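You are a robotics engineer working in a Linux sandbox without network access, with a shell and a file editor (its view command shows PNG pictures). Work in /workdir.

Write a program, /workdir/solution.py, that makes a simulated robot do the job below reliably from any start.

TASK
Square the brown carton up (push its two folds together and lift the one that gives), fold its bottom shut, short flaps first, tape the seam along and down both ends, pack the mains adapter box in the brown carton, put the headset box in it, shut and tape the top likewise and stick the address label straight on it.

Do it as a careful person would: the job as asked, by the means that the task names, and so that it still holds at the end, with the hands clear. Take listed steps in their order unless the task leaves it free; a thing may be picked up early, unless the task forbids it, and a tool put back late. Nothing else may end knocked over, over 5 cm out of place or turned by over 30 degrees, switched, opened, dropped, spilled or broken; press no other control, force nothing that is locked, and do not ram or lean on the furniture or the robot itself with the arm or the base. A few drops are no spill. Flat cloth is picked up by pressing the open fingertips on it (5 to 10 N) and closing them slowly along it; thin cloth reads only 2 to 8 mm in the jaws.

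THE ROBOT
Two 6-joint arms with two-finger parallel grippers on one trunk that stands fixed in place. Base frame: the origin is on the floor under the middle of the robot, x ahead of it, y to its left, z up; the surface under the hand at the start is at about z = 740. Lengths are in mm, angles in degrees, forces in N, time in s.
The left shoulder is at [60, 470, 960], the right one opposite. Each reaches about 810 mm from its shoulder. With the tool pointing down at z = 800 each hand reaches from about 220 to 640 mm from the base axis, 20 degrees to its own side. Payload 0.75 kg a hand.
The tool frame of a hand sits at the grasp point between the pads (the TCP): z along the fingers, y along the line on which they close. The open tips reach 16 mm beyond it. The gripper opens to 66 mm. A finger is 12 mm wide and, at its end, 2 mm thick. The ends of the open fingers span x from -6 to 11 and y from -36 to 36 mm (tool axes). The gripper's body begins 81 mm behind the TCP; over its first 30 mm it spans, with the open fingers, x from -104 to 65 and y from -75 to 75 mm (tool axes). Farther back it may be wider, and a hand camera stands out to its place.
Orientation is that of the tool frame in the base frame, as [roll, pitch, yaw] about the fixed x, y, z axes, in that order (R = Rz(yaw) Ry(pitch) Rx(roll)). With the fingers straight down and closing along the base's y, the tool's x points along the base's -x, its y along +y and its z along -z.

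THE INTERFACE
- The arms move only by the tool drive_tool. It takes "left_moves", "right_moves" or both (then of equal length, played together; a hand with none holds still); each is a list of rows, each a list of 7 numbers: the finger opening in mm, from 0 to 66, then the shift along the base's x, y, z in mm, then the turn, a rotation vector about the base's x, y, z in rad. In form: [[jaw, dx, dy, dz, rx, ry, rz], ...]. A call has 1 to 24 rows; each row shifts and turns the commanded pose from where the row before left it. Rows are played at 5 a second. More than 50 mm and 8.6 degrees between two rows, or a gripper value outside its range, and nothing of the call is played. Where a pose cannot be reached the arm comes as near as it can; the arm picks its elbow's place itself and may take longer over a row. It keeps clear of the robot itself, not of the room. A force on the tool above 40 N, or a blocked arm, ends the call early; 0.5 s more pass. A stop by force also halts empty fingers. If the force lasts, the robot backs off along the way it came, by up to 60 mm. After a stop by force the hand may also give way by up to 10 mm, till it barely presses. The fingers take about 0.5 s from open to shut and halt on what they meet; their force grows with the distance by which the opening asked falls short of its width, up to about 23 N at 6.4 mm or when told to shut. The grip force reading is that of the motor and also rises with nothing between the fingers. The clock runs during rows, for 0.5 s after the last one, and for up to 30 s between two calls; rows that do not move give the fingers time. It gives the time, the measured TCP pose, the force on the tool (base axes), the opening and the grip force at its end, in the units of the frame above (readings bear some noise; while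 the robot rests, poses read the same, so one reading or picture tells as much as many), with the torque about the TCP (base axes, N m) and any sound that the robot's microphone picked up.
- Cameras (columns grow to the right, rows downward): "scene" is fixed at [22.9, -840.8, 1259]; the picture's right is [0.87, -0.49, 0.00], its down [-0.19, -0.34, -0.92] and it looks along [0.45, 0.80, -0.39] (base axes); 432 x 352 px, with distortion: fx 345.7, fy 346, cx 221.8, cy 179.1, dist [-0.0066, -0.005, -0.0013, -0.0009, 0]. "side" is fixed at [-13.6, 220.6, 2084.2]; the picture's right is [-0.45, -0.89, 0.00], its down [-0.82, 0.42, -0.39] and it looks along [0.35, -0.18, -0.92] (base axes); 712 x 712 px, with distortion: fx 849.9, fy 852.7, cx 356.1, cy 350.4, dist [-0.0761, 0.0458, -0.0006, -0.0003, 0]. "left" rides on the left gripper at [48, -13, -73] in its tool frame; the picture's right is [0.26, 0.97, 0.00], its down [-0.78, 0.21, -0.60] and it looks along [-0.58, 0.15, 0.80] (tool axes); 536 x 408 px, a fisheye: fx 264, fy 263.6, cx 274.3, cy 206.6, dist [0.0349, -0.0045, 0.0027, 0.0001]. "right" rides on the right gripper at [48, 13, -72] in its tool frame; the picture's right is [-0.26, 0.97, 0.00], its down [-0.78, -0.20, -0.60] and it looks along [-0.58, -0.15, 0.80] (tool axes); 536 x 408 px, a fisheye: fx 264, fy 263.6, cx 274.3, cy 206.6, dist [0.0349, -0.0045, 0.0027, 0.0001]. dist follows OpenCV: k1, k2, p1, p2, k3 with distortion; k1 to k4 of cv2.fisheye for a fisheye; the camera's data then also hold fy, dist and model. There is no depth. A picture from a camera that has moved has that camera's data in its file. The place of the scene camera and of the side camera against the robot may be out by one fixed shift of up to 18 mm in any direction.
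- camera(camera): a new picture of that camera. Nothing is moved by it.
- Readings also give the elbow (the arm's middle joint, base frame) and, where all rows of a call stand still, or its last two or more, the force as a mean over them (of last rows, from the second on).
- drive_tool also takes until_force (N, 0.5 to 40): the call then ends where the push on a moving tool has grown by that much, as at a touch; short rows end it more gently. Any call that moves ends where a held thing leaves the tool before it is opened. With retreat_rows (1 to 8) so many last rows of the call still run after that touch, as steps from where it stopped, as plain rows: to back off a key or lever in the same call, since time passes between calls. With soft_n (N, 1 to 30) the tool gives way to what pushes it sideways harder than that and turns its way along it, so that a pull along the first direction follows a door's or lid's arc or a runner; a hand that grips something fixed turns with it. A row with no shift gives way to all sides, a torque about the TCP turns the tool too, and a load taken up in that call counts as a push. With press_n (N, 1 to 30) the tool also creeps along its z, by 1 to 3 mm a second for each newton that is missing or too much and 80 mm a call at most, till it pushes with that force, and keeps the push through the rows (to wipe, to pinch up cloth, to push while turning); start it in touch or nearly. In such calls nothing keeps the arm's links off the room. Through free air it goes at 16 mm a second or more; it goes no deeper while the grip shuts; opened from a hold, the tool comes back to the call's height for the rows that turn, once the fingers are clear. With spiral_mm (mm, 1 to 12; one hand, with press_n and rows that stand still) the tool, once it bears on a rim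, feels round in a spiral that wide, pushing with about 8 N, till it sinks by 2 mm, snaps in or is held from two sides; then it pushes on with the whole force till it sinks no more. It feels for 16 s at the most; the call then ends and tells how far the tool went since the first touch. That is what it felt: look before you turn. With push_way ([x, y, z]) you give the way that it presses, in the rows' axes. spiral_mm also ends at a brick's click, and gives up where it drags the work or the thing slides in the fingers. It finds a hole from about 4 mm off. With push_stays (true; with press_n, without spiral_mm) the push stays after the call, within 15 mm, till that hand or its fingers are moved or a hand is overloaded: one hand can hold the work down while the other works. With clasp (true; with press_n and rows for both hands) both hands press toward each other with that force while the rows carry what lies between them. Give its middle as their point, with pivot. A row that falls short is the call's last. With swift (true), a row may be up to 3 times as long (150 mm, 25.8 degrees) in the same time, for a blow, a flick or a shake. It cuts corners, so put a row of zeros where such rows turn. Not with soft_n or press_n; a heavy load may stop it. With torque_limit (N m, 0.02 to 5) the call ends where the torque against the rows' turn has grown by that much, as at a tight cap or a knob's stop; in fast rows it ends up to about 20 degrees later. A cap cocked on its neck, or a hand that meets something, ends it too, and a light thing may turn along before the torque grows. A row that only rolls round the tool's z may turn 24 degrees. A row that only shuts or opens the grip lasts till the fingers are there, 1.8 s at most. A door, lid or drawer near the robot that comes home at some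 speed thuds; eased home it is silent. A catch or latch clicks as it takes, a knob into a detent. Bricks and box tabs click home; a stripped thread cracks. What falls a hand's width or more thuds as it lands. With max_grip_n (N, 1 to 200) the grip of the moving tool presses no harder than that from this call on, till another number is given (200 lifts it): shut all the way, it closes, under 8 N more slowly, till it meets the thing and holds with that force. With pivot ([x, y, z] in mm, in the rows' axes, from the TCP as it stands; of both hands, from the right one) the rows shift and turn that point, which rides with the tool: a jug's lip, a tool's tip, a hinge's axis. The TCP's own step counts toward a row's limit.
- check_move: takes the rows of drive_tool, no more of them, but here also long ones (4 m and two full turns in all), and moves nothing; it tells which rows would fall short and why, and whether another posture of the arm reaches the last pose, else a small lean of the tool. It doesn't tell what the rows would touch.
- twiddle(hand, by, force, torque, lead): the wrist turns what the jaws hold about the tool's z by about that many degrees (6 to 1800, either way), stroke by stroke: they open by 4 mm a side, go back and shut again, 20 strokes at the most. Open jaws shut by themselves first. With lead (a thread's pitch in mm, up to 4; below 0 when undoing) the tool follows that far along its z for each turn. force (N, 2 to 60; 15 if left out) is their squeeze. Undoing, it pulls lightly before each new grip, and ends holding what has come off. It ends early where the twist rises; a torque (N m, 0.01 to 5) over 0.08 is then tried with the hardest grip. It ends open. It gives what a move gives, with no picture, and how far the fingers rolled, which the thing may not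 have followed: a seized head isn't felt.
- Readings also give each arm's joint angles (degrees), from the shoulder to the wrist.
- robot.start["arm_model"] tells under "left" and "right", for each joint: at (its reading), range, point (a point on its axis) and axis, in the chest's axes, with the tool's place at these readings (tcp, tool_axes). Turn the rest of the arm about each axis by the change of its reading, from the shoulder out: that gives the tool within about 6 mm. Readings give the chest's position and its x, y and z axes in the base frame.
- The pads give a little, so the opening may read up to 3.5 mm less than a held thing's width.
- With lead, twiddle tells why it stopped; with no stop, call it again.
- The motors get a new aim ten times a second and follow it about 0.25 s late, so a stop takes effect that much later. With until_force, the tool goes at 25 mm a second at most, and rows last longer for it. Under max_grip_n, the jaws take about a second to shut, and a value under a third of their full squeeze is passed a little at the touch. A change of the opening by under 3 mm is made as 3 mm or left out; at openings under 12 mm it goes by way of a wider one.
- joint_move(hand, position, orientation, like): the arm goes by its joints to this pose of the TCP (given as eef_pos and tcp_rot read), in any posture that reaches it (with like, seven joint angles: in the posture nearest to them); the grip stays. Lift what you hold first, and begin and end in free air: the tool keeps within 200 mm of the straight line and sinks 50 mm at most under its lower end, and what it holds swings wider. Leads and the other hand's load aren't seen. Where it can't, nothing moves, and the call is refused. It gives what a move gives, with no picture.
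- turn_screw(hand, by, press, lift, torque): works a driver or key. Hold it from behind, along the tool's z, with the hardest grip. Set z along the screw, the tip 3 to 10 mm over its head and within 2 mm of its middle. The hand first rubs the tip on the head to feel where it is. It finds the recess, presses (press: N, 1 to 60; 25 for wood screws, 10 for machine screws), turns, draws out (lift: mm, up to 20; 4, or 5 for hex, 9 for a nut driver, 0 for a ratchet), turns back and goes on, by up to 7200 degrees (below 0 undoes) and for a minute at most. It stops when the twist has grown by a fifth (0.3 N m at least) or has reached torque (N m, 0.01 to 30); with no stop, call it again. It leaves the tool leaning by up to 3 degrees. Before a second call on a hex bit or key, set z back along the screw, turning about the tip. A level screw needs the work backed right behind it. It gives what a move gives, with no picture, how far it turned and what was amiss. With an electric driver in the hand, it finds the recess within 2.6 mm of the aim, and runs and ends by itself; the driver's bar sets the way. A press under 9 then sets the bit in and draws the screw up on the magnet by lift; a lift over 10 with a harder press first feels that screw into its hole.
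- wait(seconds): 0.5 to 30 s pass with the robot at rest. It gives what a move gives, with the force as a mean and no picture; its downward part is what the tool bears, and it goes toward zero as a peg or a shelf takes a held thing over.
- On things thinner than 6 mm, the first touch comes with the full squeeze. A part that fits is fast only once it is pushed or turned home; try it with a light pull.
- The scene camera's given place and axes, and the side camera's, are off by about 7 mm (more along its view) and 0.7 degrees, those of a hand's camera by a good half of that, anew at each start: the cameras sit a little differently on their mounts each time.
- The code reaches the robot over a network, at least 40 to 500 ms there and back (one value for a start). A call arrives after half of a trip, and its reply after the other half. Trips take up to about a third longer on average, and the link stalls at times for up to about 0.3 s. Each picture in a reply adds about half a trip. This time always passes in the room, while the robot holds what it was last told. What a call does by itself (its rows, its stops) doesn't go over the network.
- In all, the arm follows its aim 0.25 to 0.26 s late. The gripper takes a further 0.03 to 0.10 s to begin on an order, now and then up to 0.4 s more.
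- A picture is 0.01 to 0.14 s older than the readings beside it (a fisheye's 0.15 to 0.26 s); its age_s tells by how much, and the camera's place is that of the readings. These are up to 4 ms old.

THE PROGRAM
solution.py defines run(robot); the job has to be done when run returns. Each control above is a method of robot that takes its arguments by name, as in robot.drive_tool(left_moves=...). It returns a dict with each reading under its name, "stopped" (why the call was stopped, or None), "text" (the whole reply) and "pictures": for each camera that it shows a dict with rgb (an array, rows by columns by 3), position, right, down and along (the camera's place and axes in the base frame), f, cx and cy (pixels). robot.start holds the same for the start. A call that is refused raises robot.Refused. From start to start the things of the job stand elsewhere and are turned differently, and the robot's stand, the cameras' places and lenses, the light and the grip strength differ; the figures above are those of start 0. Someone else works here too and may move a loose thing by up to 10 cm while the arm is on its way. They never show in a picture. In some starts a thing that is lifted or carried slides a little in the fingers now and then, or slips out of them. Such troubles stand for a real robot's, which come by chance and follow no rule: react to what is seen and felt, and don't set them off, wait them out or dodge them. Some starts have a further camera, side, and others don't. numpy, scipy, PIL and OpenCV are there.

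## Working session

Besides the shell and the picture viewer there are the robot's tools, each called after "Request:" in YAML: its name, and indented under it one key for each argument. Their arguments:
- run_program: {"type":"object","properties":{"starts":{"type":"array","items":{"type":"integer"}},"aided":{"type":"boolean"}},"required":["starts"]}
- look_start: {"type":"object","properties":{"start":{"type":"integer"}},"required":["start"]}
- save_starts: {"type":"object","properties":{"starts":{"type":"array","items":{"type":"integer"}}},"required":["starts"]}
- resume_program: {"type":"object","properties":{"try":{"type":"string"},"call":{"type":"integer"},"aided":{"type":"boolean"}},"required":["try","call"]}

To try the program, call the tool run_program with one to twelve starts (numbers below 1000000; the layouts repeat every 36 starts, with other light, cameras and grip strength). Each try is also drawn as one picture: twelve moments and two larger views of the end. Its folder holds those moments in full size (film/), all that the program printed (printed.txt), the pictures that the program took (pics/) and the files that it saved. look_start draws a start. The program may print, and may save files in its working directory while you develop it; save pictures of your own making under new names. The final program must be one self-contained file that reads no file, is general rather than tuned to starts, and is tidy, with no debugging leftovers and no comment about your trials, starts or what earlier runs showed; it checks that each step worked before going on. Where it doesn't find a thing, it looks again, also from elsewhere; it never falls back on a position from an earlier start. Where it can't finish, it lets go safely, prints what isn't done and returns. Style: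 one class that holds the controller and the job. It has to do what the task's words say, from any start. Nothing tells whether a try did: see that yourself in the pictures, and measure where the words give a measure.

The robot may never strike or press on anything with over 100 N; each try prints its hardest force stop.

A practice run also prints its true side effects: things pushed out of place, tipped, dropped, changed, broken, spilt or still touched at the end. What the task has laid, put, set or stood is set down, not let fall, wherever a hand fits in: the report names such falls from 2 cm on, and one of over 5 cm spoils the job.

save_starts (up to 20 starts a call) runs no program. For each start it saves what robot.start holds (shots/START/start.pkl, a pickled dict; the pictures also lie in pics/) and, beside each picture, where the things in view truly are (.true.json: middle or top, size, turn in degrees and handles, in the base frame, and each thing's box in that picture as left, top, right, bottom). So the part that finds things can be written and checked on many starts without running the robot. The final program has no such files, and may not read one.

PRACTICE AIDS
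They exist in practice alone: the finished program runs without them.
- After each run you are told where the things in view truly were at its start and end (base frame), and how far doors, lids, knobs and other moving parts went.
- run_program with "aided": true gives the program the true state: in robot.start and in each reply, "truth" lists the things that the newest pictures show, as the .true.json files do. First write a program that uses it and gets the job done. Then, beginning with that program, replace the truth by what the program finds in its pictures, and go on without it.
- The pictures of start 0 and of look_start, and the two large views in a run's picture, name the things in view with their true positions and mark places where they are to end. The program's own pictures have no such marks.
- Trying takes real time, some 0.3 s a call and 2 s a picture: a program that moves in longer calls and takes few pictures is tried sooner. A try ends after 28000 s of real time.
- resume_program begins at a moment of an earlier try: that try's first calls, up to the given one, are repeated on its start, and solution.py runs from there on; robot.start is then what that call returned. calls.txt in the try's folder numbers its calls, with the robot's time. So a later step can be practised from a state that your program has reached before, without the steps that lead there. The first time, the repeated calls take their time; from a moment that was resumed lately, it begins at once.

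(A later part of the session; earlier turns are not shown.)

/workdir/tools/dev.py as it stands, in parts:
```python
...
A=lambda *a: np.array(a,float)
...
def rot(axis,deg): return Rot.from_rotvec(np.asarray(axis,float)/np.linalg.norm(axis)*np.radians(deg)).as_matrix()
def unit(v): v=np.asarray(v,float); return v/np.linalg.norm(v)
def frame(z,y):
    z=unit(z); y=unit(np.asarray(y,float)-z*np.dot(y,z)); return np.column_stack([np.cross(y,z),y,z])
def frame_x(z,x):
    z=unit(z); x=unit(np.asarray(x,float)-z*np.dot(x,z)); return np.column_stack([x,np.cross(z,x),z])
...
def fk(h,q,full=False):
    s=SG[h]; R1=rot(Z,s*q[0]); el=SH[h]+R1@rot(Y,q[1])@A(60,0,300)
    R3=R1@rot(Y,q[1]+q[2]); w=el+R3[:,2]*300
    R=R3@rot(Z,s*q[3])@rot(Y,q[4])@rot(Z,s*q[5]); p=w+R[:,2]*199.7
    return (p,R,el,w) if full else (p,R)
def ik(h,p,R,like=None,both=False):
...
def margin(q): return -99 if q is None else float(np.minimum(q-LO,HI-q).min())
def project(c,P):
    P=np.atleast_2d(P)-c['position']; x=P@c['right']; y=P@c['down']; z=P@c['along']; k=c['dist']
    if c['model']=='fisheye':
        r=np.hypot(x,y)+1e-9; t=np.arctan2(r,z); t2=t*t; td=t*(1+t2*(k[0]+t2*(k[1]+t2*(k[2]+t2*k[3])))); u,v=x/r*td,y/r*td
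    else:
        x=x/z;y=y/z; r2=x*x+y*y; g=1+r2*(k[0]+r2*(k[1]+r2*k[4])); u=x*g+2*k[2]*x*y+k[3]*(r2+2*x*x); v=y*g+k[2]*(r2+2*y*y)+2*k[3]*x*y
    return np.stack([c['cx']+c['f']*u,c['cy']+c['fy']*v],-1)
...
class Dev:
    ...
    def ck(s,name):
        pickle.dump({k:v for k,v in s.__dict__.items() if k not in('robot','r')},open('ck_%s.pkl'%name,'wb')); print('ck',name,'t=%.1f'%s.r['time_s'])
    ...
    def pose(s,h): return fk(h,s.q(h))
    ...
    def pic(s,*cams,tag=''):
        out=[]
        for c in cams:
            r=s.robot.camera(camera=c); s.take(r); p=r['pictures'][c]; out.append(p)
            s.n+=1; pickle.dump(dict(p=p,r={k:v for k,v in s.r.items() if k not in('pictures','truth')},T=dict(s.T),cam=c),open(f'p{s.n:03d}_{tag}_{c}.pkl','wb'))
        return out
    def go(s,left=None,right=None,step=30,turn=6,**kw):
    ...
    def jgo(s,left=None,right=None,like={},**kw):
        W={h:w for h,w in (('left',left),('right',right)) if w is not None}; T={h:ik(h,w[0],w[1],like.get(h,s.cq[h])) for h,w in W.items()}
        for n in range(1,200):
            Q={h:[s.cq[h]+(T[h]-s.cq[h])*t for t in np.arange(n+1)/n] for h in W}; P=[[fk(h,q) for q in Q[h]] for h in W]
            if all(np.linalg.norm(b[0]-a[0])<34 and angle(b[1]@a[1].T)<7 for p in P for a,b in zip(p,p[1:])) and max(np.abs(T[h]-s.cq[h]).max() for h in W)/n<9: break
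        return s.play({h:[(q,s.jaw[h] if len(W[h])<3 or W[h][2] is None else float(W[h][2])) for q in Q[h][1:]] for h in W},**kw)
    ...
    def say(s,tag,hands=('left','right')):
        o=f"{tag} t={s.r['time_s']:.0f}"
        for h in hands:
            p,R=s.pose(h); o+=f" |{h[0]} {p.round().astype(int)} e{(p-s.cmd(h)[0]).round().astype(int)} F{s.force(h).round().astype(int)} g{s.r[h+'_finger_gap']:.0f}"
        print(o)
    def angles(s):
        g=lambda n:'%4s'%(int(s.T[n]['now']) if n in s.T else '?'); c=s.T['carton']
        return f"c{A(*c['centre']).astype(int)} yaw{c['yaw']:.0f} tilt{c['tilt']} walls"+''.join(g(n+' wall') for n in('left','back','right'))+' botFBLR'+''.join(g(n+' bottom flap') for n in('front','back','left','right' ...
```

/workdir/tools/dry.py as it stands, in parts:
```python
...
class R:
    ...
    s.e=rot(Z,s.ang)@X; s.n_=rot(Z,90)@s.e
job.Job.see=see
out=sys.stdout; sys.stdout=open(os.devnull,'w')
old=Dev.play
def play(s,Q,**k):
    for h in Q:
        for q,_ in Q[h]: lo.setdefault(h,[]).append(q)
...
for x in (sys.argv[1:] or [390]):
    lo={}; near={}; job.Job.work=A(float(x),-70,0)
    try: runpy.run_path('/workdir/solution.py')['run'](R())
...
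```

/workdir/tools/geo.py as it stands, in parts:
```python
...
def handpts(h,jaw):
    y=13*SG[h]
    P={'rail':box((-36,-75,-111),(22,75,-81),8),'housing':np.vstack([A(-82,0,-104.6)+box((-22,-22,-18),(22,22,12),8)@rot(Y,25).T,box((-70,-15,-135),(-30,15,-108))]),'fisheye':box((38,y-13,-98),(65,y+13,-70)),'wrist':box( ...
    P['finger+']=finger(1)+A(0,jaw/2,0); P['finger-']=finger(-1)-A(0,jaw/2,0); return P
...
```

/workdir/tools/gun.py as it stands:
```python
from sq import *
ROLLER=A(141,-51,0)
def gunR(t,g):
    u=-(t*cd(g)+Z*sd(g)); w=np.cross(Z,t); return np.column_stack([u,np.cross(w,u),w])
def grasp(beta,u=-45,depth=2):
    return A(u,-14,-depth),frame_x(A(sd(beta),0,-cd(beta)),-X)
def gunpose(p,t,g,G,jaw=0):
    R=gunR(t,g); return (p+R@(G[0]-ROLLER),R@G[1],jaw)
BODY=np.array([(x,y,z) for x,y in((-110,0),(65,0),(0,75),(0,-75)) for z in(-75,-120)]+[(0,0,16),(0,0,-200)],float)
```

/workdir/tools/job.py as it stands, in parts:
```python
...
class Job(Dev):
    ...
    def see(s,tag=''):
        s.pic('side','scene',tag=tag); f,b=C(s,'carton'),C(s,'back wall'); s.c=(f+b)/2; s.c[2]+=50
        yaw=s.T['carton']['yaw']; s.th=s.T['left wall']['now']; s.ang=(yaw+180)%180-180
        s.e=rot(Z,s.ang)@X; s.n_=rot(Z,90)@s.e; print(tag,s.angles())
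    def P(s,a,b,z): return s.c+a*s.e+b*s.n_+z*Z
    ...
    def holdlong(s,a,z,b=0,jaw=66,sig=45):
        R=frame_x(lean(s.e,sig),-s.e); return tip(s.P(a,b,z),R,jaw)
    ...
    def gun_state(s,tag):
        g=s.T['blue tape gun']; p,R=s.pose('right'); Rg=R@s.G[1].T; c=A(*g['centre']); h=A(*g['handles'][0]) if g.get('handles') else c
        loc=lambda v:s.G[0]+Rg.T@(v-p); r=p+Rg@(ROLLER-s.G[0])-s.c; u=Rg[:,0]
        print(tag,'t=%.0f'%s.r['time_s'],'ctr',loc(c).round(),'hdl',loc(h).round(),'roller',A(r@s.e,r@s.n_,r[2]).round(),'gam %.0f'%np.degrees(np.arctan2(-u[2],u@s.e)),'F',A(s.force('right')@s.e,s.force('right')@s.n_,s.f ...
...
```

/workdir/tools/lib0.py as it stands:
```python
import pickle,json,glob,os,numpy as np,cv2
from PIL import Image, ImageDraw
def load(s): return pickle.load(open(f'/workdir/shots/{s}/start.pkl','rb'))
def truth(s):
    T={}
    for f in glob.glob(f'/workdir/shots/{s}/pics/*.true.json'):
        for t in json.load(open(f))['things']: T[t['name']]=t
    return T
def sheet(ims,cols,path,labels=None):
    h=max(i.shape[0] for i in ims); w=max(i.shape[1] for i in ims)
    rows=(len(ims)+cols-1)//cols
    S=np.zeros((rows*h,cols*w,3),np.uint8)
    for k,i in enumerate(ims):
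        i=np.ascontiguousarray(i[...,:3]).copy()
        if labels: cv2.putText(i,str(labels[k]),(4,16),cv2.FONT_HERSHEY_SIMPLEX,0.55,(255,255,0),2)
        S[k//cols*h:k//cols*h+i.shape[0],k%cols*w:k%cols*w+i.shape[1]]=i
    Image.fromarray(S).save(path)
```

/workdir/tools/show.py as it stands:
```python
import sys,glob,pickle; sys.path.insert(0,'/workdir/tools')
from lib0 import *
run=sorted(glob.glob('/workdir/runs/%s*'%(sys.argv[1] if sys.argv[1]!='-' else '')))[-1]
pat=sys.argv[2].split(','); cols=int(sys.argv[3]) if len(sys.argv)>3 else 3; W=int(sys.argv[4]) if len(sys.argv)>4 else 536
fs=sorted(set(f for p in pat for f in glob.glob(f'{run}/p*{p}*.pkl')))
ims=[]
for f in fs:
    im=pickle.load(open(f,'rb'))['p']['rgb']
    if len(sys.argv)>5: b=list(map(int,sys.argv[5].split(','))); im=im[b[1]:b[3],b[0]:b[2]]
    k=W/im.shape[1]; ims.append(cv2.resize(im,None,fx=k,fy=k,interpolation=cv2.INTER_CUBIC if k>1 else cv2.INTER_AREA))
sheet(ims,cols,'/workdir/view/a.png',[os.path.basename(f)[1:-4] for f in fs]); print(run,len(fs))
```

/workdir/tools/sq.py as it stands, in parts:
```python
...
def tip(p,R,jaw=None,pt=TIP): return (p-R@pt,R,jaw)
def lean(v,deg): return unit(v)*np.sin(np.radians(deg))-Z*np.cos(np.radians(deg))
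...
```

Request:
resume_program:
  try: "046_start17"
  call: 74
  aided: true

```text
start 17: the program ran to its end; ended at 178 s after 22 calls; force stops 0; side effects: mo carton back bottom is still touched; mo carton front bottom is still touched; mo gun is still touched; mo gun does not stay where it was left; picture: runs/047_start17/film.png
truly, at the start (base frame, mm): brown carton middle [366.0, 0.0, 742.0], turned -90.0 degrees; mains adapter box middle [370.0, 208.0, 758.0], turned -178.0 degrees; brown carton inside top [321.0, 0.0, 818.0], turned -90.0 degrees; headset box middle [370.0, 327.0, 756.0], turned 116.0 degrees; address label middle [481.0, 255.0, 815.0], turned -90.0 degrees; brown carton front bottom flap middle [277.0, 0.0, 742.0], turned to 0.0 degrees (shut 90.0, open 0.0); brown carton left bottom flap middle [281.0, 35.0, 748.0], turned to 0.0 degrees (shut 90.0, open 0.0); brown carton left wall middle [366.0, 35.0, 748.0], turned to 2.0 degrees (shut 90.0, open 0.0); brown carton back bottom flap middle [277.0, -150.0, 751.0], turned to 0.0 degrees (shut 90.0, open 0.0); brown carton back wall middle [366.0, -150.0, 751.0], turned to 178.0 degrees (shut 90.0, open 0.0); brown carton left top flap middle [451.0, 35.0, 748.0], turned to 0.0 degrees (shut 90.0, open 0.0); brown carton front top flap middle [455.0, 0.0, 742.0], turned to 0.0 degrees (shut 90.0, open 0.0); brown carton back top flap middle [455.0, -150.0, 751.0], turned to 0.0 degrees (shut 90.0, open 0.0); label feeder middle [507.0, 255.0, 777.0], turned -90.0 degrees; blue tape gun middle [400.0, -411.0, 769.0], turned 10.0 degrees
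truly, at the end (base frame, mm): brown carton middle [342.0, -121.0, 866.0], turned -54.0 degrees; mains adapter box middle [367.0, 221.0, 758.0], turned -178.0 degrees; brown carton inside top [404.0, -76.0, 911.0], turned -54.0 degrees; headset box middle [370.0, 327.0, 756.0], turned 116.0 degrees; address label middle [481.0, 255.0, 815.0], turned -90.0 degrees; brown carton left bottom flap middle [361.0, -13.0, 913.0], turned to 90.0 degrees (shut 90.0, open 0.0); brown carton back bottom flap middle [432.0, -48.0, 917.0], turned to 90.3 degrees (shut 90.0, open 0.0); brown carton front bottom flap middle [373.0, -99.0, 917.0], turned to 90.3 degrees (shut 90.0, open 0.0); blue tape gun middle [543.0, -200.0, 1063.0], turned 13.0 degrees; brown carton left wall middle [337.0, 17.0, 866.0], turned to 92.4 degrees (shut 90.0, open 0.0); brown carton back wall middle [463.0, -26.0, 866.0], turned to 87.6 degrees (shut 90.0, open 0.0); brown carton right bottom flap middle [444.0, -134.0, 913.0], turned to 90.0 degrees (shut 90.0, open 0.0); brown carton left top flap middle [337.0, 17.0, 781.0], turned to 0.0 degrees (shut 90.0, open 0.0); brown carton right wall middle [468.0, -164.0, 866.0], turned to 92.4 degrees (shut 90.0, open 0.0); brown carton back top flap middle [462.0, -27.0, 778.0], turned to 2.2 degrees (shut 90.0, open 0.0); brown carton front top flap middle [342.0, -121.0, 778.0], turned to 0.6 degrees (shut 90.0, open 0.0)
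truly, parts that move: brown carton front bottom flap turns from 90 (shut) to 0 (open) degrees: 0 at the start, -1.8 to 90.3 on the way, 90.3 at the end; brown carton left bottom flap turns from 90 (shut) to 0 (open) degrees: 0 at the start, 0 to 101.4 on the way, 90 at the end; brown carton left wall turns from 90 (shut) to 0 (open) degrees: 2 at the start, 2 to 92.5 on the way, 92.4 at the end; brown carton back bottom flap turns from 90 (shut) to 0 (open) degrees: 0 at the start, 0 to 90.4 on the way, 90.3 at the end; brown carton back wall turns from 90 (shut) to 0 (open) degrees: 178 at the start, 87.5 to 178 on the way, 87.6 at the end; brown carton left top flap turns from 90 (shut) to 0 (open) degrees: 0 at the start, 0 to 0 on the way, 0 at the end; brown carton front top flap turns from 90 (shut) to 0 (open) degrees: 0 at the start, -3.2 to 3 on the way, 0.6 at the end; brown carton back top flap turns from 90 (shut) to 0 (open) degrees: 0 at the start, -1 to 5.8 on the way, 2.2 at the end
long c[ 346 -118  866] yaw-54 tilt90 walls  92  87  92 botFBLR  41  90  90  90 top  -2   5   0   0
shut t=148 |l [380 -37 934] e[ 5 -9 29] F[ 1 -1 16] g66 |r [451 -62 939] e[ 5  6 29] F[ 2  0 20] g0
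shut c[ 342 -121  866] yaw-54 tilt90 walls  92  87  92 botFBLR  90  90  90  90 top   0   2   0   0
ck shut t=151.1
grip t=162 ctr [1. 7. 1.] hdl [-94.  -8.   1.] roller [ 382.  -98. -149.] gam 1 F [1. 0. 5.] M0.19 g21.8
lift t=166 ctr [  0.   9. -32.] hdl [-74.  -7.  25.] roller [ 383. -101.   15.] gam 3 F [ 1. -0. -9.] M0.03 g21.8
  ! {'right hand out of reach, approached as far as the arm can': 'row 5 (row 5: joint 6 at its end (1 is at the shoulder); short by 5.0 mm and 4.0 degrees)'}
up t=176 ctr [ -3.  -5. -40.] hdl [-78. -20.  15.] roller [182.  -9.  -2.] gam 73 F [ 1.  0. -0.] M0.04 g21.8
[ 29.1  -0.5 119.2 -13.2 -26.5 174.5]
ck up t=176.2
```

```bash
cd /workdir
python3 tools/show.py 047 _right,_scene,_side 4 400 >/dev/null; python3 - <<'E'
import sys,glob,pickle; sys.path.insert(0,'/workdir/tools')
from lib0 import *
fs=sorted(glob.glob('/workdir/runs/047_start17/p0*.pkl'))[-5:]; ims=[]
for f in [fs[0],fs[2],fs[3]]:
    d=pickle.load(open(f,'rb')); im=d['p']['rgb']
    if d['cam']=='side': im=im[120:500,60:560]
    ims.append((255*(cv2.resize(im,(420,320),interpolation=cv2.INTER_AREA)/255.)**.7).astype(np.uint8))
sheet(ims,3,'/workdir/view/a.png',['a','b','c'])
E
tail -5 runs/047_start17/calls.txt
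```

```text
92 174.4 s drive_tool
93 176.2 s drive_tool
94 176.6 s camera
95 177.1 s camera
96 177.6 s camera
```

View /workdir/view/a.png

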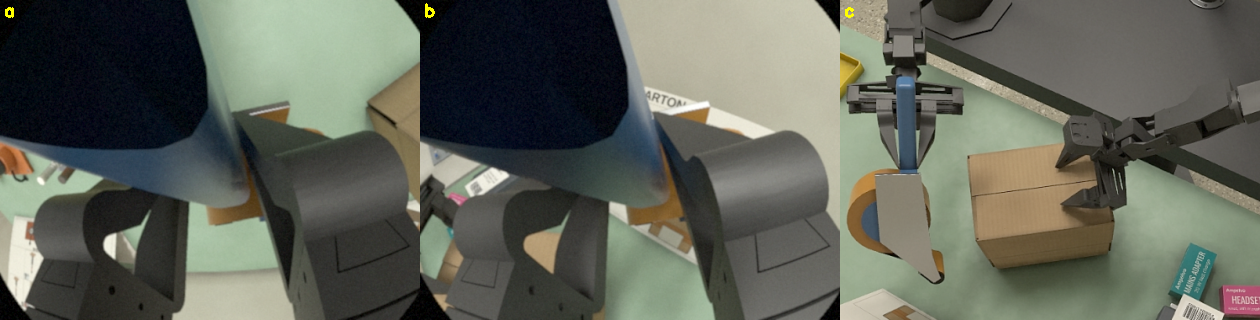

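```bash
cd /workdir && python3 - <<'E'
s=open('tools/job.py').read()
s+='''    def regrip(s):
        s.pic('side','scene'); g=s.T['blue tape gun']; p,R=s.pose('right'); c=A(*g['centre']); d=R.T@(c-A(*g['handles'][0])); v=s.G[1][1]
        Rg=np.linalg.solve(frame(A(95,15,0),Y).T,frame(d,v).T).T if 0 else frame(d,v)@frame(A(95,15,0),Y).T
        s.G=(Rg.T@(R.T@(p-c)),Rg.T); print('G',s.G[0],'beta %.0f'%np.degrees(np.arcsin(s.G[1][0,2])))
'''
s=s.replace("np.linalg.solve(frame(A(95,15,0),Y).T,frame(d,v).T).T if 0 else ","")
open('tools/job.py','w').write(s)
s=open('tools/dry.py').read()
s=s.replace("job.Job.see=see","job.Job.see=see\ndef regrip(s): s.G=job.grasp(40,-48,6)\njob.Job.regrip=regrip\nif os.environ.get('AZ'): job.Job.az=float(os.environ['AZ'])\nYW=float(os.environ.get('YW',-70))").replace("A(float(x),-70,0)","A(float(x),YW,0)")
open('tools/dry.py','w').write(s)
E
cat > solution.py <<'E'
import sys; sys.path.insert(0,'/workdir/tools')
from job import *
def run(robot):
    d=Job(robot,load=('047','up')); d.see('up'); d.regrip(); r=d.roller
    def st(t,*c): d.pic('side',*c,tag=t); d.gun_state(t); print('   ',d.angles()[:-20])
    d.go(right=[r(160,0,70),r(150,-48,74)]); d.regrip(); d.go(right=r(135,-48,74)); st('a','left')
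    d.go(right=r(110,-48,74),step=5); st('b'); d.go(right=r(95,-48,74),step=5); st('c'); d.ck('wall')
    d.go(right=r(100,-20,74),step=6); st('d'); d.go(right=r(105,5,74),step=6); st('e')
    d.go(right=[r(105,16,74),r(90,8,72),r(70,2,70)],step=6); st('f','left'); d.go(right=r(50,2,70),step=8); st('g'); d.ck('top')
E
AZ=-54 python3 tools/dry.py 404
```

```text
FAIL [('run', 6)] RuntimeError('right unreachable wp0 t0.43 [ 485.3 -171.7 1106.3] q=[ 34.9  -2.9 111.4  82.7  -5.1  79.7] from [ 33.   -2.7 114.5   9.4  -9.1 152.7]')
```

```bash
cd /workdir && cat > /tmp/g.py <<'E'
import sys; sys.path.insert(0,'/workdir/tools')
from gun import *
G=grasp(40,-48,6)
for x,y,az,top in ((404,-73,-54,920),(390,-70,-42,920),(390,-70,-42,848),(320,-70,-42,920),(455,-70,-42,920),(390,-120,-50,920)):
    e=rot(Z,az)@X; o=''
    for a,z,g in [(150,-50,75),(122,10,75),(60,12,70),(-20,12,65),(-100,12,50),(-122,0,30),(-122,-55,28),(-122,-55,45)]:
        q=ik('right',*gunpose(A(x,y,top)+a*e+z*Z,-e,g,G)[:2]); o+=' None' if q is None else ' (%d %d|%d %d %d)'%(q[0],q[2],*q[3:])
    print(x,y,az,top,o)
E
python3 /tmp/g.py
```

```text
404 -73 -54 920  (38 101|-25 27 -167) (42 90|-23 40 -168) (56 86|-38 48 -153) (69 74|-47 60 -145) (83 39|-58 82 -153) None None (86 36|-62 83 -149)
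390 -70 -42 920  (35 97|0 25 160) (39 89|-5 36 167) (53 90|-27 39 -170) (69 85|-43 49 -153) (86 68|-59 69 -147) (95 52|-71 81 -153) (95 57|-74 80 -145) (90 69|-65 69 -138)
390 -70 -42 848  (35 106|0 12 160) (39 100|-8 23 170) (53 101|-38 28 -157) (69 96|-53 41 -139) (86 78|-64 63 -135) (95 60|-73 78 -142) (95 60|-75 78 -136) (90 75|-69 65 -127)
320 -70 -42 920  (42 109|-13 24 177) (47 100|-15 36 -178) (63 98|-36 43 -157) (79 90|-48 56 -143) (95 67|-60 76 -143) (102 46|-71 89 -153) (102 51|-72 87 -146) (98 67|-64 77 -135)
455 -70 -42 920  (30 83|8 29 150) (34 75|1 39 158) (46 79|-18 39 177) (60 77|-37 46 -163) (79 65|-57 63 -152) (88 53|-72 75 -154) (88 58|-75 73 -146) (83 68|-65 63 -142)
390 -120 -50 920  (31 107|-7 23 170) (36 98|-11 35 175) (51 97|-33 41 -161) (68 91|-47 54 -145) (85 70|-60 74 -143) (92 52|-71 86 -151) (93 57|-73 85 -144) (88 71|-65 74 -135)
```

```bash
cd /workdir && sed -i "s/d.go(right=\[r(160,0,70),r(150,-48,74)\])/d.jgo(right=r(175,30,72),like={'right':A(40,0,100,155,-27,13)}); d.go(right=r(150,-48,72))/; s/,74)/,72)/g" solution.py && AZ=-54 python3 tools/dry.py 404; python3 - <<'E'
import sys; sys.path.insert(0,'/workdir/tools')
from gun import *
G=grasp(40,-48,6); e=rot(Z,-54)@X; c=A(404,-76,916); q0=A(29.1,-.5,119.2,-13.2,-26.5,174.5); q1=ik('right',*gunpose(c+175*e+30*Z,-e,72,G)[:2],A(40,0,100,155,-27,13)); print(q1)
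for t in np.linspace(0,1,9):
    p,R=fk('right',q0+(q1-q0)*t); Rg=R@G[1].T; r=p+Rg@(ROLLER-G[0])-c; print(A(r@e,r@np.cross(Z,e),r[2]).round(),end='')
E
```

```text
404 right [ 30.  -0.  87.  -5. -48.   2.] [ 58.   7. 118. 160. -27. 166.]
[ 36.7   0.6  89.5 161.2 -40.2   1. ]
[169. 117.  32.][221. 134.  80.][273. 130. 109.][313. 108. 114.][332.  77. 100.][325.  46.  74.][292.  20.  49.][240.   5.  32.][175.  -0.  30.]
```

Request:
resume_program:
  try: "047_start17"
  call: 93
  aided: true

```text
start 17: the program ran to its end; ended at 204 s after 24 calls; force stops 0; side effects: mo carton back bottom is still touched; mo carton front bottom is still touched; mo gun is still touched; picture: runs/048_start17/film.png
truly, at the start (base frame, mm): brown carton middle [366.0, 0.0, 742.0], turned -90.0 degrees; mains adapter box middle [370.0, 208.0, 758.0], turned -178.0 degrees; brown carton inside top [321.0, 0.0, 818.0], turned -90.0 degrees; headset box middle [370.0, 327.0, 756.0], turned 116.0 degrees; address label middle [481.0, 255.0, 815.0], turned -90.0 degrees; brown carton front bottom flap middle [277.0, 0.0, 742.0], turned to 0.0 degrees (shut 90.0, open 0.0); brown carton left bottom flap middle [281.0, 35.0, 748.0], turned to 0.0 degrees (shut 90.0, open 0.0); brown carton left wall middle [366.0, 35.0, 748.0], turned to 2.0 degrees (shut 90.0, open 0.0); brown carton back bottom flap middle [277.0, -150.0, 751.0], turned to 0.0 degrees (shut 90.0, open 0.0); brown carton back wall middle [366.0, -150.0, 751.0], turned to 178.0 degrees (shut 90.0, open 0.0); brown carton left top flap middle [451.0, 35.0, 748.0], turned to 0.0 degrees (shut 90.0, open 0.0); brown carton front top flap middle [455.0, 0.0, 742.0], turned to 0.0 degrees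 (shut 90.0, open 0.0); brown carton back top flap middle [455.0, -150.0, 751.0], turned to 0.0 degrees (shut 90.0, open 0.0); label feeder middle [507.0, 255.0, 777.0], turned -90.0 degrees; blue tape gun middle [400.0, -411.0, 769.0], turned 10.0 degrees
truly, at the end (base frame, mm): brown carton middle [338.0, -113.0, 866.0], turned -53.0 degrees; mains adapter box middle [367.0, 221.0, 758.0], turned -178.0 degrees; brown carton inside top [400.0, -68.0, 911.0], turned -53.0 degrees; headset box middle [370.0, 327.0, 756.0], turned 116.0 degrees; address label middle [481.0, 255.0, 815.0], turned -90.0 degrees; brown carton left bottom flap middle [355.0, -5.0, 913.0], turned to 90.0 degrees (shut 90.0, open 0.0); brown carton back bottom flap middle [427.0, -40.0, 917.0], turned to 90.3 degrees (shut 90.0, open 0.0); brown carton front bottom flap middle [369.0, -91.0, 917.0], turned to 90.3 degrees (shut 90.0, open 0.0); blue tape gun middle [453.0, -138.0, 1070.0], turned -51.0 degrees; brown carton left wall middle [331.0, 25.0, 866.0], turned to 92.3 degrees (shut 90.0, open 0.0); brown carton back wall middle [458.0, -17.0, 866.0], turned to 87.7 degrees (shut 90.0, open 0.0); brown carton right bottom flap middle [440.0, -125.0, 913.0], turned to 90.0 degrees (shut 90.0, open 0.0); brown carton right wall middle [465.0, -155.0, 866.0], turned to 92.3 degrees (shut 90.0, open 0.0); brown carton left top flap middle [331.0, 25.0, 781.0], turned to 0.0 degrees (shut 90.0, open 0.0); brown carton back top flap middle [457.0, -18.0, 778.0], turned to 2.0 degrees (shut 90.0, open 0.0); brown carton front top flap middle [338.0, -113.0, 778.0], turned to 0.6 degrees (shut 90.0, open 0.0)
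truly, parts that move: brown carton front bottom flap turns from 90 (shut) to 0 (open) degrees: 0 at the start, 0 to 90.3 on the way, 90.3 at the end; brown carton left bottom flap turns from 90 (shut) to 0 (open) degrees: 0 at the start, 0 to 90 on the way, 90 at the end; brown carton left wall turns from 90 (shut) to 0 (open) degrees: 2 at the start, 2 to 92.4 on the way, 92.3 at the end; brown carton back bottom flap turns from 90 (shut) to 0 (open) degrees: 0 at the start, 0 to 90.3 on the way, 90.3 at the end; brown carton back wall turns from 90 (shut) to 0 (open) degrees: 178 at the start, 87.6 to 178 on the way, 87.7 at the end; brown carton left top flap turns from 90 (shut) to 0 (open) degrees: 0 at the start, 0 to 0 on the way, 0 at the end; brown carton front top flap turns from 90 (shut) to 0 (open) degrees: 0 at the start, -2.8 to 0.7 on the way, 0.6 at the end; brown carton back top flap turns from 90 (shut) to 0 (open) degrees: 0 at the start, 0 to 5.7 on the way, 2 at the end
up c[ 342 -121  866] yaw-54 tilt90 walls  92  87  92 botFBLR  90  90  90  90 top   0   2   0   0
G [-58.   -9.   -0.2] beta 37
G [-51.1 -10.    3.2] beta 37
a t=187 ctr [1. 0. 0.] hdl [-94. -15.   0.] roller [130.  -3. -54.] gam 73 F [ 1.  1. -1.] M0.23 g21.8
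    c[ 342 -121  866] yaw-54 tilt90 walls  92  87  92 botFBLR  90  90  90  90
b t=190 ctr [ 0. -0.  1.] hdl [-94. -16.   1.] roller [130.  -5. -55.] gam 71 F [ 7. -7. -5.] M-0.41 g21.8
    c[ 342 -121  866] yaw-54 tilt90 walls  92  87  92 botFBLR  90  90  90  90
c t=192 ctr [ 0. -0. -1.] hdl [-94. -18.   2.] roller [118.  -5. -55.] gam 71 F [ 8. -8. -5.] M-0.56 g21.8
    c[ 338 -114  866] yaw-53 tilt90 walls  92  87  92 botFBLR  90  90  90  90
ck wall t=192.2
d t=195 ctr [ 0.  1. -0.] hdl [-94. -17.   2.] roller [116.  -4. -31.] gam 71 F [  2.   1. -10.] M-0.43 g21.8
    c[ 338 -114  866] yaw-53 tilt90 walls  92  87  92 botFBLR  90  90  90  90
e t=197 ctr [ 0.  2. -1.] hdl [-94. -16.   2.] roller [115.  -3.  -6.] gam 71 F [ 2.  2. -9.] M-0.28 g21.8
    c[ 338 -114  866] yaw-53 tilt90 walls  92  87  92 botFBLR  90  90  90  90
  ! {'heard': 'rip'}
f t=200 ctr [-0.  5. -0.] hdl [-92. -19.   2.] roller [95.  2.  4.] gam 68 F [ 8. -5. -3.] M-0.78 g23.0
    c[ 338 -114  866] yaw-53 tilt90 walls  92  87  92 botFBLR  90  90  90  90
g t=203 ctr [-1.  8. -2.] hdl [-91. -22.   4.] roller [81.  1.  0.] gam 68 F [10. -7. -5.] M-0.96 g24.2
    c[ 338 -114  866] yaw-53 tilt90 walls  92  87  92 botFBLR  90  90  90  90
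ck top t=203.0
```

```bash
cd /workdir && cat > tools/v.py <<'E'
"""v.py RUN cols width pat[:x0,y0,x1,y1] ... -> view/a.png (gamma-lifted)"""
import sys,glob,pickle,os; sys.path.insert(0,'/workdir/tools')
from lib0 import *
run=sorted(glob.glob('/workdir/runs/%s*'%(sys.argv[1] if sys.argv[1]!='-' else '')))[-1]; cols,W=int(sys.argv[2]),int(sys.argv[3]); ims=[]; names=[]
for a in sys.argv[4:]:
    pats,_,crop=a.partition(':')
    for p in pats.split('+'):
        for f in sorted(glob.glob(f'{run}/p*{p}*.pkl')):
            im=pickle.load(open(f,'rb'))['p']['rgb']
            if crop: b=list(map(int,crop.split(','))); im=im[b[1]:b[3],b[0]:b[2]]
            H=int(W*.76); k=min(W/im.shape[1],H/im.shape[0]); im=cv2.resize(im,None,fx=k,fy=k,interpolation=cv2.INTER_CUBIC if k>1 else cv2.INTER_AREA)[:H,:W]; o=np.zeros((H,W,3),np.uint8); o[:im.shape[0],:im.shape[1]]=255*(im/255.)**.8
            ims.append(o); names.append(os.path.basename(f)[1:-4])
sheet(ims,cols,'/workdir/view/a.png',names); print(run,len(ims))
E
python3 tools/v.py 048 3 420 _c_side+_e_side+_g_side:130,210,430,440 _a_left+_f_left; cat runs/048_start17/printed.txt | grep -i -A2 "rip" | tail -3
```

```text
/workdir/runs/048_start17 5
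  ! {'heard': 'rip'}
f t=200 ctr [-0.  5. -0.] hdl [-92. -19.   2.] roller [95.  2.  4.] gam 68 F [ 8. -5. -3.] M-0.78 g23.0
    c[ 338 -114  866] yaw-53 tilt90 walls  92  87  92 botFBLR  90  90  90  90
```

View /workdir/view/a.png

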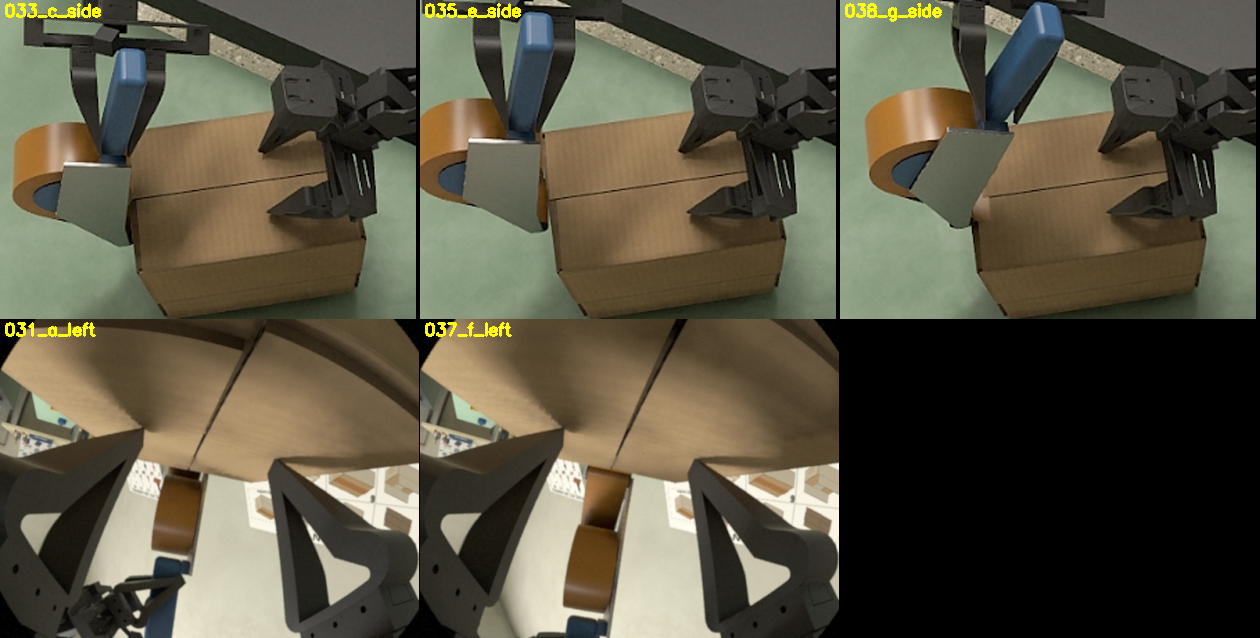

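```bash
cd /workdir && python3 - <<'E'
s=open('tools/job.py').read()
s+='''    def aside(s,z,a=-65,b=54):
        k=unit(s.e-s.n_); return tip(s.P(a,b,z),frame_x(lean(k,42),-unit(s.e+s.n_)),0)
'''
open('tools/job.py','w').write(s)
E
cat > solution.py <<'E'
import sys; sys.path.insert(0,'/workdir/tools')
from job import *
def run(robot):
    d=Job(robot,load=('048','top')); d.see('top'); r=d.roller
    def st(t,*c): d.pic('side',*c,tag=t); d.gun_state(t); print('   ',d.angles()[:-20])
    d.go(left=[d.holdlong(-45,10),d.holdlong(-70,50,30)]); st('a'); d.jgo(left=d.aside(50)); d.go(left=[d.aside(10),d.aside(-32)],step=10); d.say('aside'); st('b','left'); d.ck('aside')
    d.go(right=r(0,0,62),step=8); st('c'); d.go(right=r(-70,0,56),step=8); st('d'); d.ck('mid')
    d.go(right=r(-135,0,56),step=8); st('e'); d.go(right=r(-175,-40,58),step=8); st('f','scene'); d.ck('over')
    for g in (70,82,94,106): d.go(right=r(-177,-42,g),turn=4); st('g%d'%g)
    d.go(right=r(-200,20,90)); st('h','scene')
E
AZ=-53 python3 tools/dry.py 398; tail -3 runs/048_start17/calls.txt
```

```text
398 left [ 40.  15.  77. -15.  18.   4.] [60. 33. 96. 48. 58. 19.]
398 right [ 59.   3.  44. 122. -76.  34.] [ 87.  42. 100. 150. -21.  60.]
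  near {('run', 7): (17, 'fisheye', 'nose'), ('run', 8): (10, 'fisheye', 'nose'), ('run', 9): (11, 'fisheye', 'nose'), ('run', 10): (11, 'fisheye', 'nose')}
115 201.3 s camera
116 203.0 s drive_tool
117 203.3 s camera
```

```bash
cd /workdir && cat > /tmp/g.py <<'E'
import sys; sys.path.insert(0,'/workdir/tools')
from gun import *; from geo import *
import itertools
res=[]
for azl,ln,spin in itertools.product((-30,-45,-60,-75),(35,42,50),range(0,360,15)):
    k=rot(Z,azl)@X; R=frame_x(lean(k,ln),-Z)@rot(Z,spin); p=tip(A(-70,54,0),R)[0]
    H=p+np.vstack(list(handpts('left',0).values()))@R.T; H=H[H[:,2]>8]; ok=[]
    for x,az in ((320,-55),(390,-55),(455,-55)):
        W=rot(Z,az); ok.append(margin(ik('left',A(x,-70,916)+W@p,W@R)))
    res.append((round(H[:,1].min()),azl,ln,spin,np.round(ok)))
for r in sorted([r for r in res if min(r[4][:2])>10],key=lambda r:-r[0])[:14]: print(r)
E
python3 /tmp/g.py
```

```text
(57, -60, 50, 120, array([40., 34., 23.]))
(57, -75, 50, 105, array([29., 24.,  5.]))
(57, -75, 50, 285, array([ 35.,  23., -99.]))
(56, -60, 50, 300, array([43., 33., 21.]))
(56, -75, 42, 105, array([22., 19.,  6.]))
(56, -75, 42, 285, array([ 36.,  25., -99.]))
(56, -75, 50, 120, array([37., 25.,  5.]))
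(56, -75, 50, 300, array([ 35.,  23., -99.]))
(55, -60, 50, 285, array([43., 33., 20.]))
(55, -75, 42, 120, array([37., 27.,  5.]))
(55, -75, 42, 300, array([ 37.,  25., -99.]))
(55, -75, 50, 270, array([ 35.,  23., -99.]))
(54, -60, 50, 105, array([25., 21., 15.]))
(54, -60, 50, 135, array([44., 34., 23.]))
```

```bash
cd /workdir && cat > /tmp/g.py <<'E'
import sys; sys.path.insert(0,'/workdir/tools')
from gun import *
for spin in (120,300):
    R=frame_x(lean(rot(Z,-55)@X,48),-Z)@rot(Z,spin); p=tip(A(-70,54,0),R)[0]; W=rot(Z,-55)
    c=dict(position=p+R@A(48,-13,-73),right=R@A(.26,.97,0),down=R@A(-.78,.21,-.6),along=R@A(-.58,.15,.8),f=264,fy=264,cx=274,cy=206,dist=[.035,0,0,0],model='fisheye')
    print(spin,R[:,0].round(2),c['position'],project(c,[A(a,0,0) for a in(110,50,0,-50,-110)]).round().tolist(),ik('left',A(390,-70,916)+W@p,W@R))
E
python3 /tmp/g.py
```

```text
120 [0.9 0.2 0.4] [-68.2 127.7  67.2] [[373.0, -82.0], [370.0, -22.0], [364.0, 47.0], [352.0, 134.0], [331.0, 242.0]] [ 37.7  32.8  81.1  53.7  61.5 142.5]
300 [-0.9 -0.2 -0.4] [-147.7   88.7   51.9] [[212.0, 233.0], [209.0, 207.0], [205.0, 173.0], [200.0, 118.0], [195.0, 4.0]] [ 37.8  34.2  77.8  52.9  62.6 -35.7]
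```

```bash
cd /workdir && python3 - <<'E'
s=open('tools/job.py').read()
s=s.replace("k=unit(s.e-s.n_); return tip(s.P(a,b,z),frame_x(lean(k,42),-unit(s.e+s.n_)),0)","return tip(s.P(a,b,z),frame_x(lean(rot(Z,-55)@s.e,48),-Z)@rot(Z,300),0)").replace("def aside(s,z,a=-65,b=54)","def aside(s,z,a=-60,b=48)")
open('tools/job.py','w').write(s)
E
AZ=-53 python3 tools/dry.py 398
```

```text
398 left [ 39.  15.  71. -15.  18. -37.] [60. 38. 96. 55. 66. 19.]
398 right [ 59.   3.  44. 122. -76.  34.] [ 87.  42. 100. 150. -21.  60.]
  near {('run', 7): (20, 'rail', 'nose'), ('run', 8): (17, 'rail', 'nose'), ('run', 9): (20, 'rail', 'roll'), ('run', 10): (20, 'rail', 'roll')}
```

Request:
resume_program:
  try: "048_start17"
  call: 116
  aided: true

```text
start 17: the program ran to its end; ended at 238 s after 28 calls; force stops 0; side effects: mo gun is still touched; mo carton back bottom is still touched; picture: runs/049_start17/film.png
truly, at the start (base frame, mm): brown carton middle [366.0, 0.0, 742.0], turned -90.0 degrees; mains adapter box middle [370.0, 208.0, 758.0], turned -178.0 degrees; brown carton inside top [321.0, 0.0, 818.0], turned -90.0 degrees; headset box middle [370.0, 327.0, 756.0], turned 116.0 degrees; address label middle [481.0, 255.0, 815.0], turned -90.0 degrees; brown carton front bottom flap middle [277.0, 0.0, 742.0], turned to 0.0 degrees (shut 90.0, open 0.0); brown carton left bottom flap middle [281.0, 35.0, 748.0], turned to 0.0 degrees (shut 90.0, open 0.0); brown carton left wall middle [366.0, 35.0, 748.0], turned to 2.0 degrees (shut 90.0, open 0.0); brown carton back bottom flap middle [277.0, -150.0, 751.0], turned to 0.0 degrees (shut 90.0, open 0.0); brown carton back wall middle [366.0, -150.0, 751.0], turned to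 178.0 degrees (shut 90.0, open 0.0); brown carton left top flap middle [451.0, 35.0, 748.0], turned to 0.0 degrees (shut 90.0, open 0.0); brown carton front top flap middle [455.0, 0.0, 742.0], turned to 0.0 degrees (shut 90.0, open 0.0); brown carton back top flap middle [455.0, -150.0, 751.0], turned to 0.0 degrees (shut 90.0, open 0.0); label feeder middle [507.0, 255.0, 777.0], turned -90.0 degrees; blue tape gun middle [400.0, -411.0, 769.0], turned 10.0 degrees
truly, at the end (base frame, mm): brown carton middle [349.0, -19.0, 866.0], turned -56.0 degrees; mains adapter box middle [367.0, 221.0, 758.0], turned -178.0 degrees; brown carton inside top [413.0, 23.0, 911.0], turned -56.0 degrees; headset box middle [370.0, 327.0, 756.0], turned 116.0 degrees; address label middle [481.0, 255.0, 815.0], turned -90.0 degrees; brown carton front bottom flap middle [375.0, -2.0, 940.0], turned to 53.2 degrees (shut 90.0, open 0.0); brown carton back bottom flap middle [448.0, 40.0, 917.0], turned to 90.3 degrees (shut 90.0, open 0.0); brown carton left bottom flap middle [372.0, 81.0, 913.0], turned to 90.0 degrees (shut 90.0, open 0.0); brown carton right bottom flap middle [457.0, -39.0, 913.0], turned to 90.0 degrees (shut 90.0, open 0.0); blue tape gun middle [291.0, 47.0, 1059.0], turned -169.0 degrees; brown carton back wall middle [480.0, 61.0, 866.0], turned to 92.4 degrees (shut 90.0, open 0.0); brown carton left wall middle [353.0, 114.0, 866.0], turned to 87.6 degrees (shut 90.0, open 0.0); brown carton right wall middle [477.0, -72.0, 866.0], turned to 87.6 degrees (shut 90.0, open 0.0); brown carton front top flap middle [349.0, -19.0, 778.0], turned to -0.4 degrees (shut 90.0, open 0.0); brown carton back top flap middle [478.0, 60.0, 778.0], turned to 3.2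 degrees (shut 90.0, open 0.0); brown carton left top flap middle [353.0, 114.0, 781.0], turned to 0.0 degrees (shut 90.0, open 0.0)
truly, parts that move: brown carton front bottom flap turns from 90 (shut) to 0 (open) degrees: 0 at the start, 0 to 90.3 on the way, 53.2 at the end; brown carton left bottom flap turns from 90 (shut) to 0 (open) degrees: 0 at the start, 0 to 90 on the way, 90 at the end; brown carton left wall turns from 90 (shut) to 0 (open) degrees: 2 at the start, 2 to 92.4 on the way, 87.6 at the end; brown carton back bottom flap turns from 90 (shut) to 0 (open) degrees: 0 at the start, 0 to 90.3 on the way, 90.3 at the end; brown carton back wall turns from 90 (shut) to 0 (open) degrees: 178 at the start, 87.6 to 178 on the way, 92.4 at the end; brown carton left top flap turns from 90 (shut) to 0 (open) degrees: 0 at the start, 0 to 0 on the way, 0 at the end; brown carton front top flap turns from 90 (shut) to 0 (open) degrees: 0 at the start, -0.4 to 0.6 on the way, -0.4 at the end; brown carton back top flap turns from 90 (shut) to 0 (open) degrees: 0 at the start, 0 to 3.2 on the way, 3.2 at the end
top c[ 338 -113  866] yaw-53 tilt90 walls  92  87  92 botFBLR  90  90  90  90 top   0   2   0   0
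  ! {'heard': 'rip'}
a t=206 ctr [ 4.  1. -1.] hdl [-89. -18.   7.] roller [56. -3. -2.] gam 70 F [ 2. -5. -6.] M0.02 g21.8
    c[317 -53 866] yaw-50 tilt90 walls  89  90  89 botFBLR  51  51  87  87
aside t=212 |l [410  17 925] e[ 2 -4 29] F[-2  5 23] g0 |r [ 411  -92 1109] e[-2  2 -4] F[-1 -5 -3] g22
b t=212 ctr [ 4.  2. -2.] hdl [-89. -17.   7.] roller [55. -3. -2.] gam 70 F [ 3. -4. -3.] M0.12 g21.8
    c[349 -21 866] yaw-56 tilt90 walls  88  91  88 botFBLR  52  90  90  90
ck aside t=211.8
c t=216 ctr [1. 8. 1.] hdl [-90. -21.   6.] roller [38.  3. -2.] gam 60 F [14. -8. -5.] M-0.97 g23.4
    c[349 -20 866] yaw-56 tilt90 walls  88  91  88 botFBLR  61  90  90  90
d t=220 ctr [ 7. -4. 16.] hdl [-87. -12.   2.] roller [-75.  -4.  -7.] gam 57 F [ 9. -9. -8.] M0.44 g21.8
    c[349 -19 866] yaw-56 tilt90 walls  87  92  87 botFBLR  53  90  90  90
ck mid t=219.8
e t=223 ctr [ 5. -4. 16.] hdl [-88. -13.   3.] roller [-139.   -3.   -8.] gam 56 F [ 12. -10.  -9.] M0.26 g21.8
    c[349 -19 866] yaw-56 tilt90 walls  87  92  87 botFBLR  53  90  90  90
f t=226 ctr [ 7. -4. 18.] hdl [-87. -11.   3.] roller [-180.   -5.  -48.] gam 59 F [ 15. -11.  -8.] M0.19 g21.8
    c[349 -19 866] yaw-56 tilt90 walls  87  92  87 botFBLR  53  90  90  90
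ck over t=225.8
g70 t=228 ctr [ 8. -4. 18.] hdl [-85. -11.   3.] roller [-181.   -5.  -52.] gam 70 F [-13.  11.  -1.] M0.02 g21.8
    c[349 -19 866] yaw-56 tilt90 walls  87  92  87 botFBLR  53  90  90  90
g82 t=230 ctr [ 9. -3. 19.] hdl [-85. -12.   2.] roller [-182.   -6.  -52.] gam 82 F [-9.  9. -2.] M-0.01 g21.8
    c[349 -19 866] yaw-56 tilt90 walls  87  92  87 botFBLR  53  90  90  90
g94 t=232 ctr [ 9. -3. 21.] hdl [-84. -11.   1.] roller [-181.   -3.  -51.] gam 94 F [-7.  9. -2.] M-0.06 g21.8
    c[349 -19 866] yaw-56 tilt90 walls  87  92  87 botFBLR  53  90  90  90
g106 t=234 ctr [ 7. -1. 24.] hdl [-84. -11.  -2.] roller [-179.   -3.  -52.] gam 106 F [-6.  7. -3.] M-0.12 g21.8
    c[349 -19 866] yaw-56 tilt90 walls  87  92  87 botFBLR  53  90  90  90
h t=237 ctr [10. -0. 15.] hdl [-84. -12.   4.] roller [-205.   -5.   12.] gam 90 F [ 7. -9. -8.] M0.23 g21.4
    c[349 -19 866] yaw-56 tilt90 walls  87  92  87 botFBLR  53  90  90  90
```

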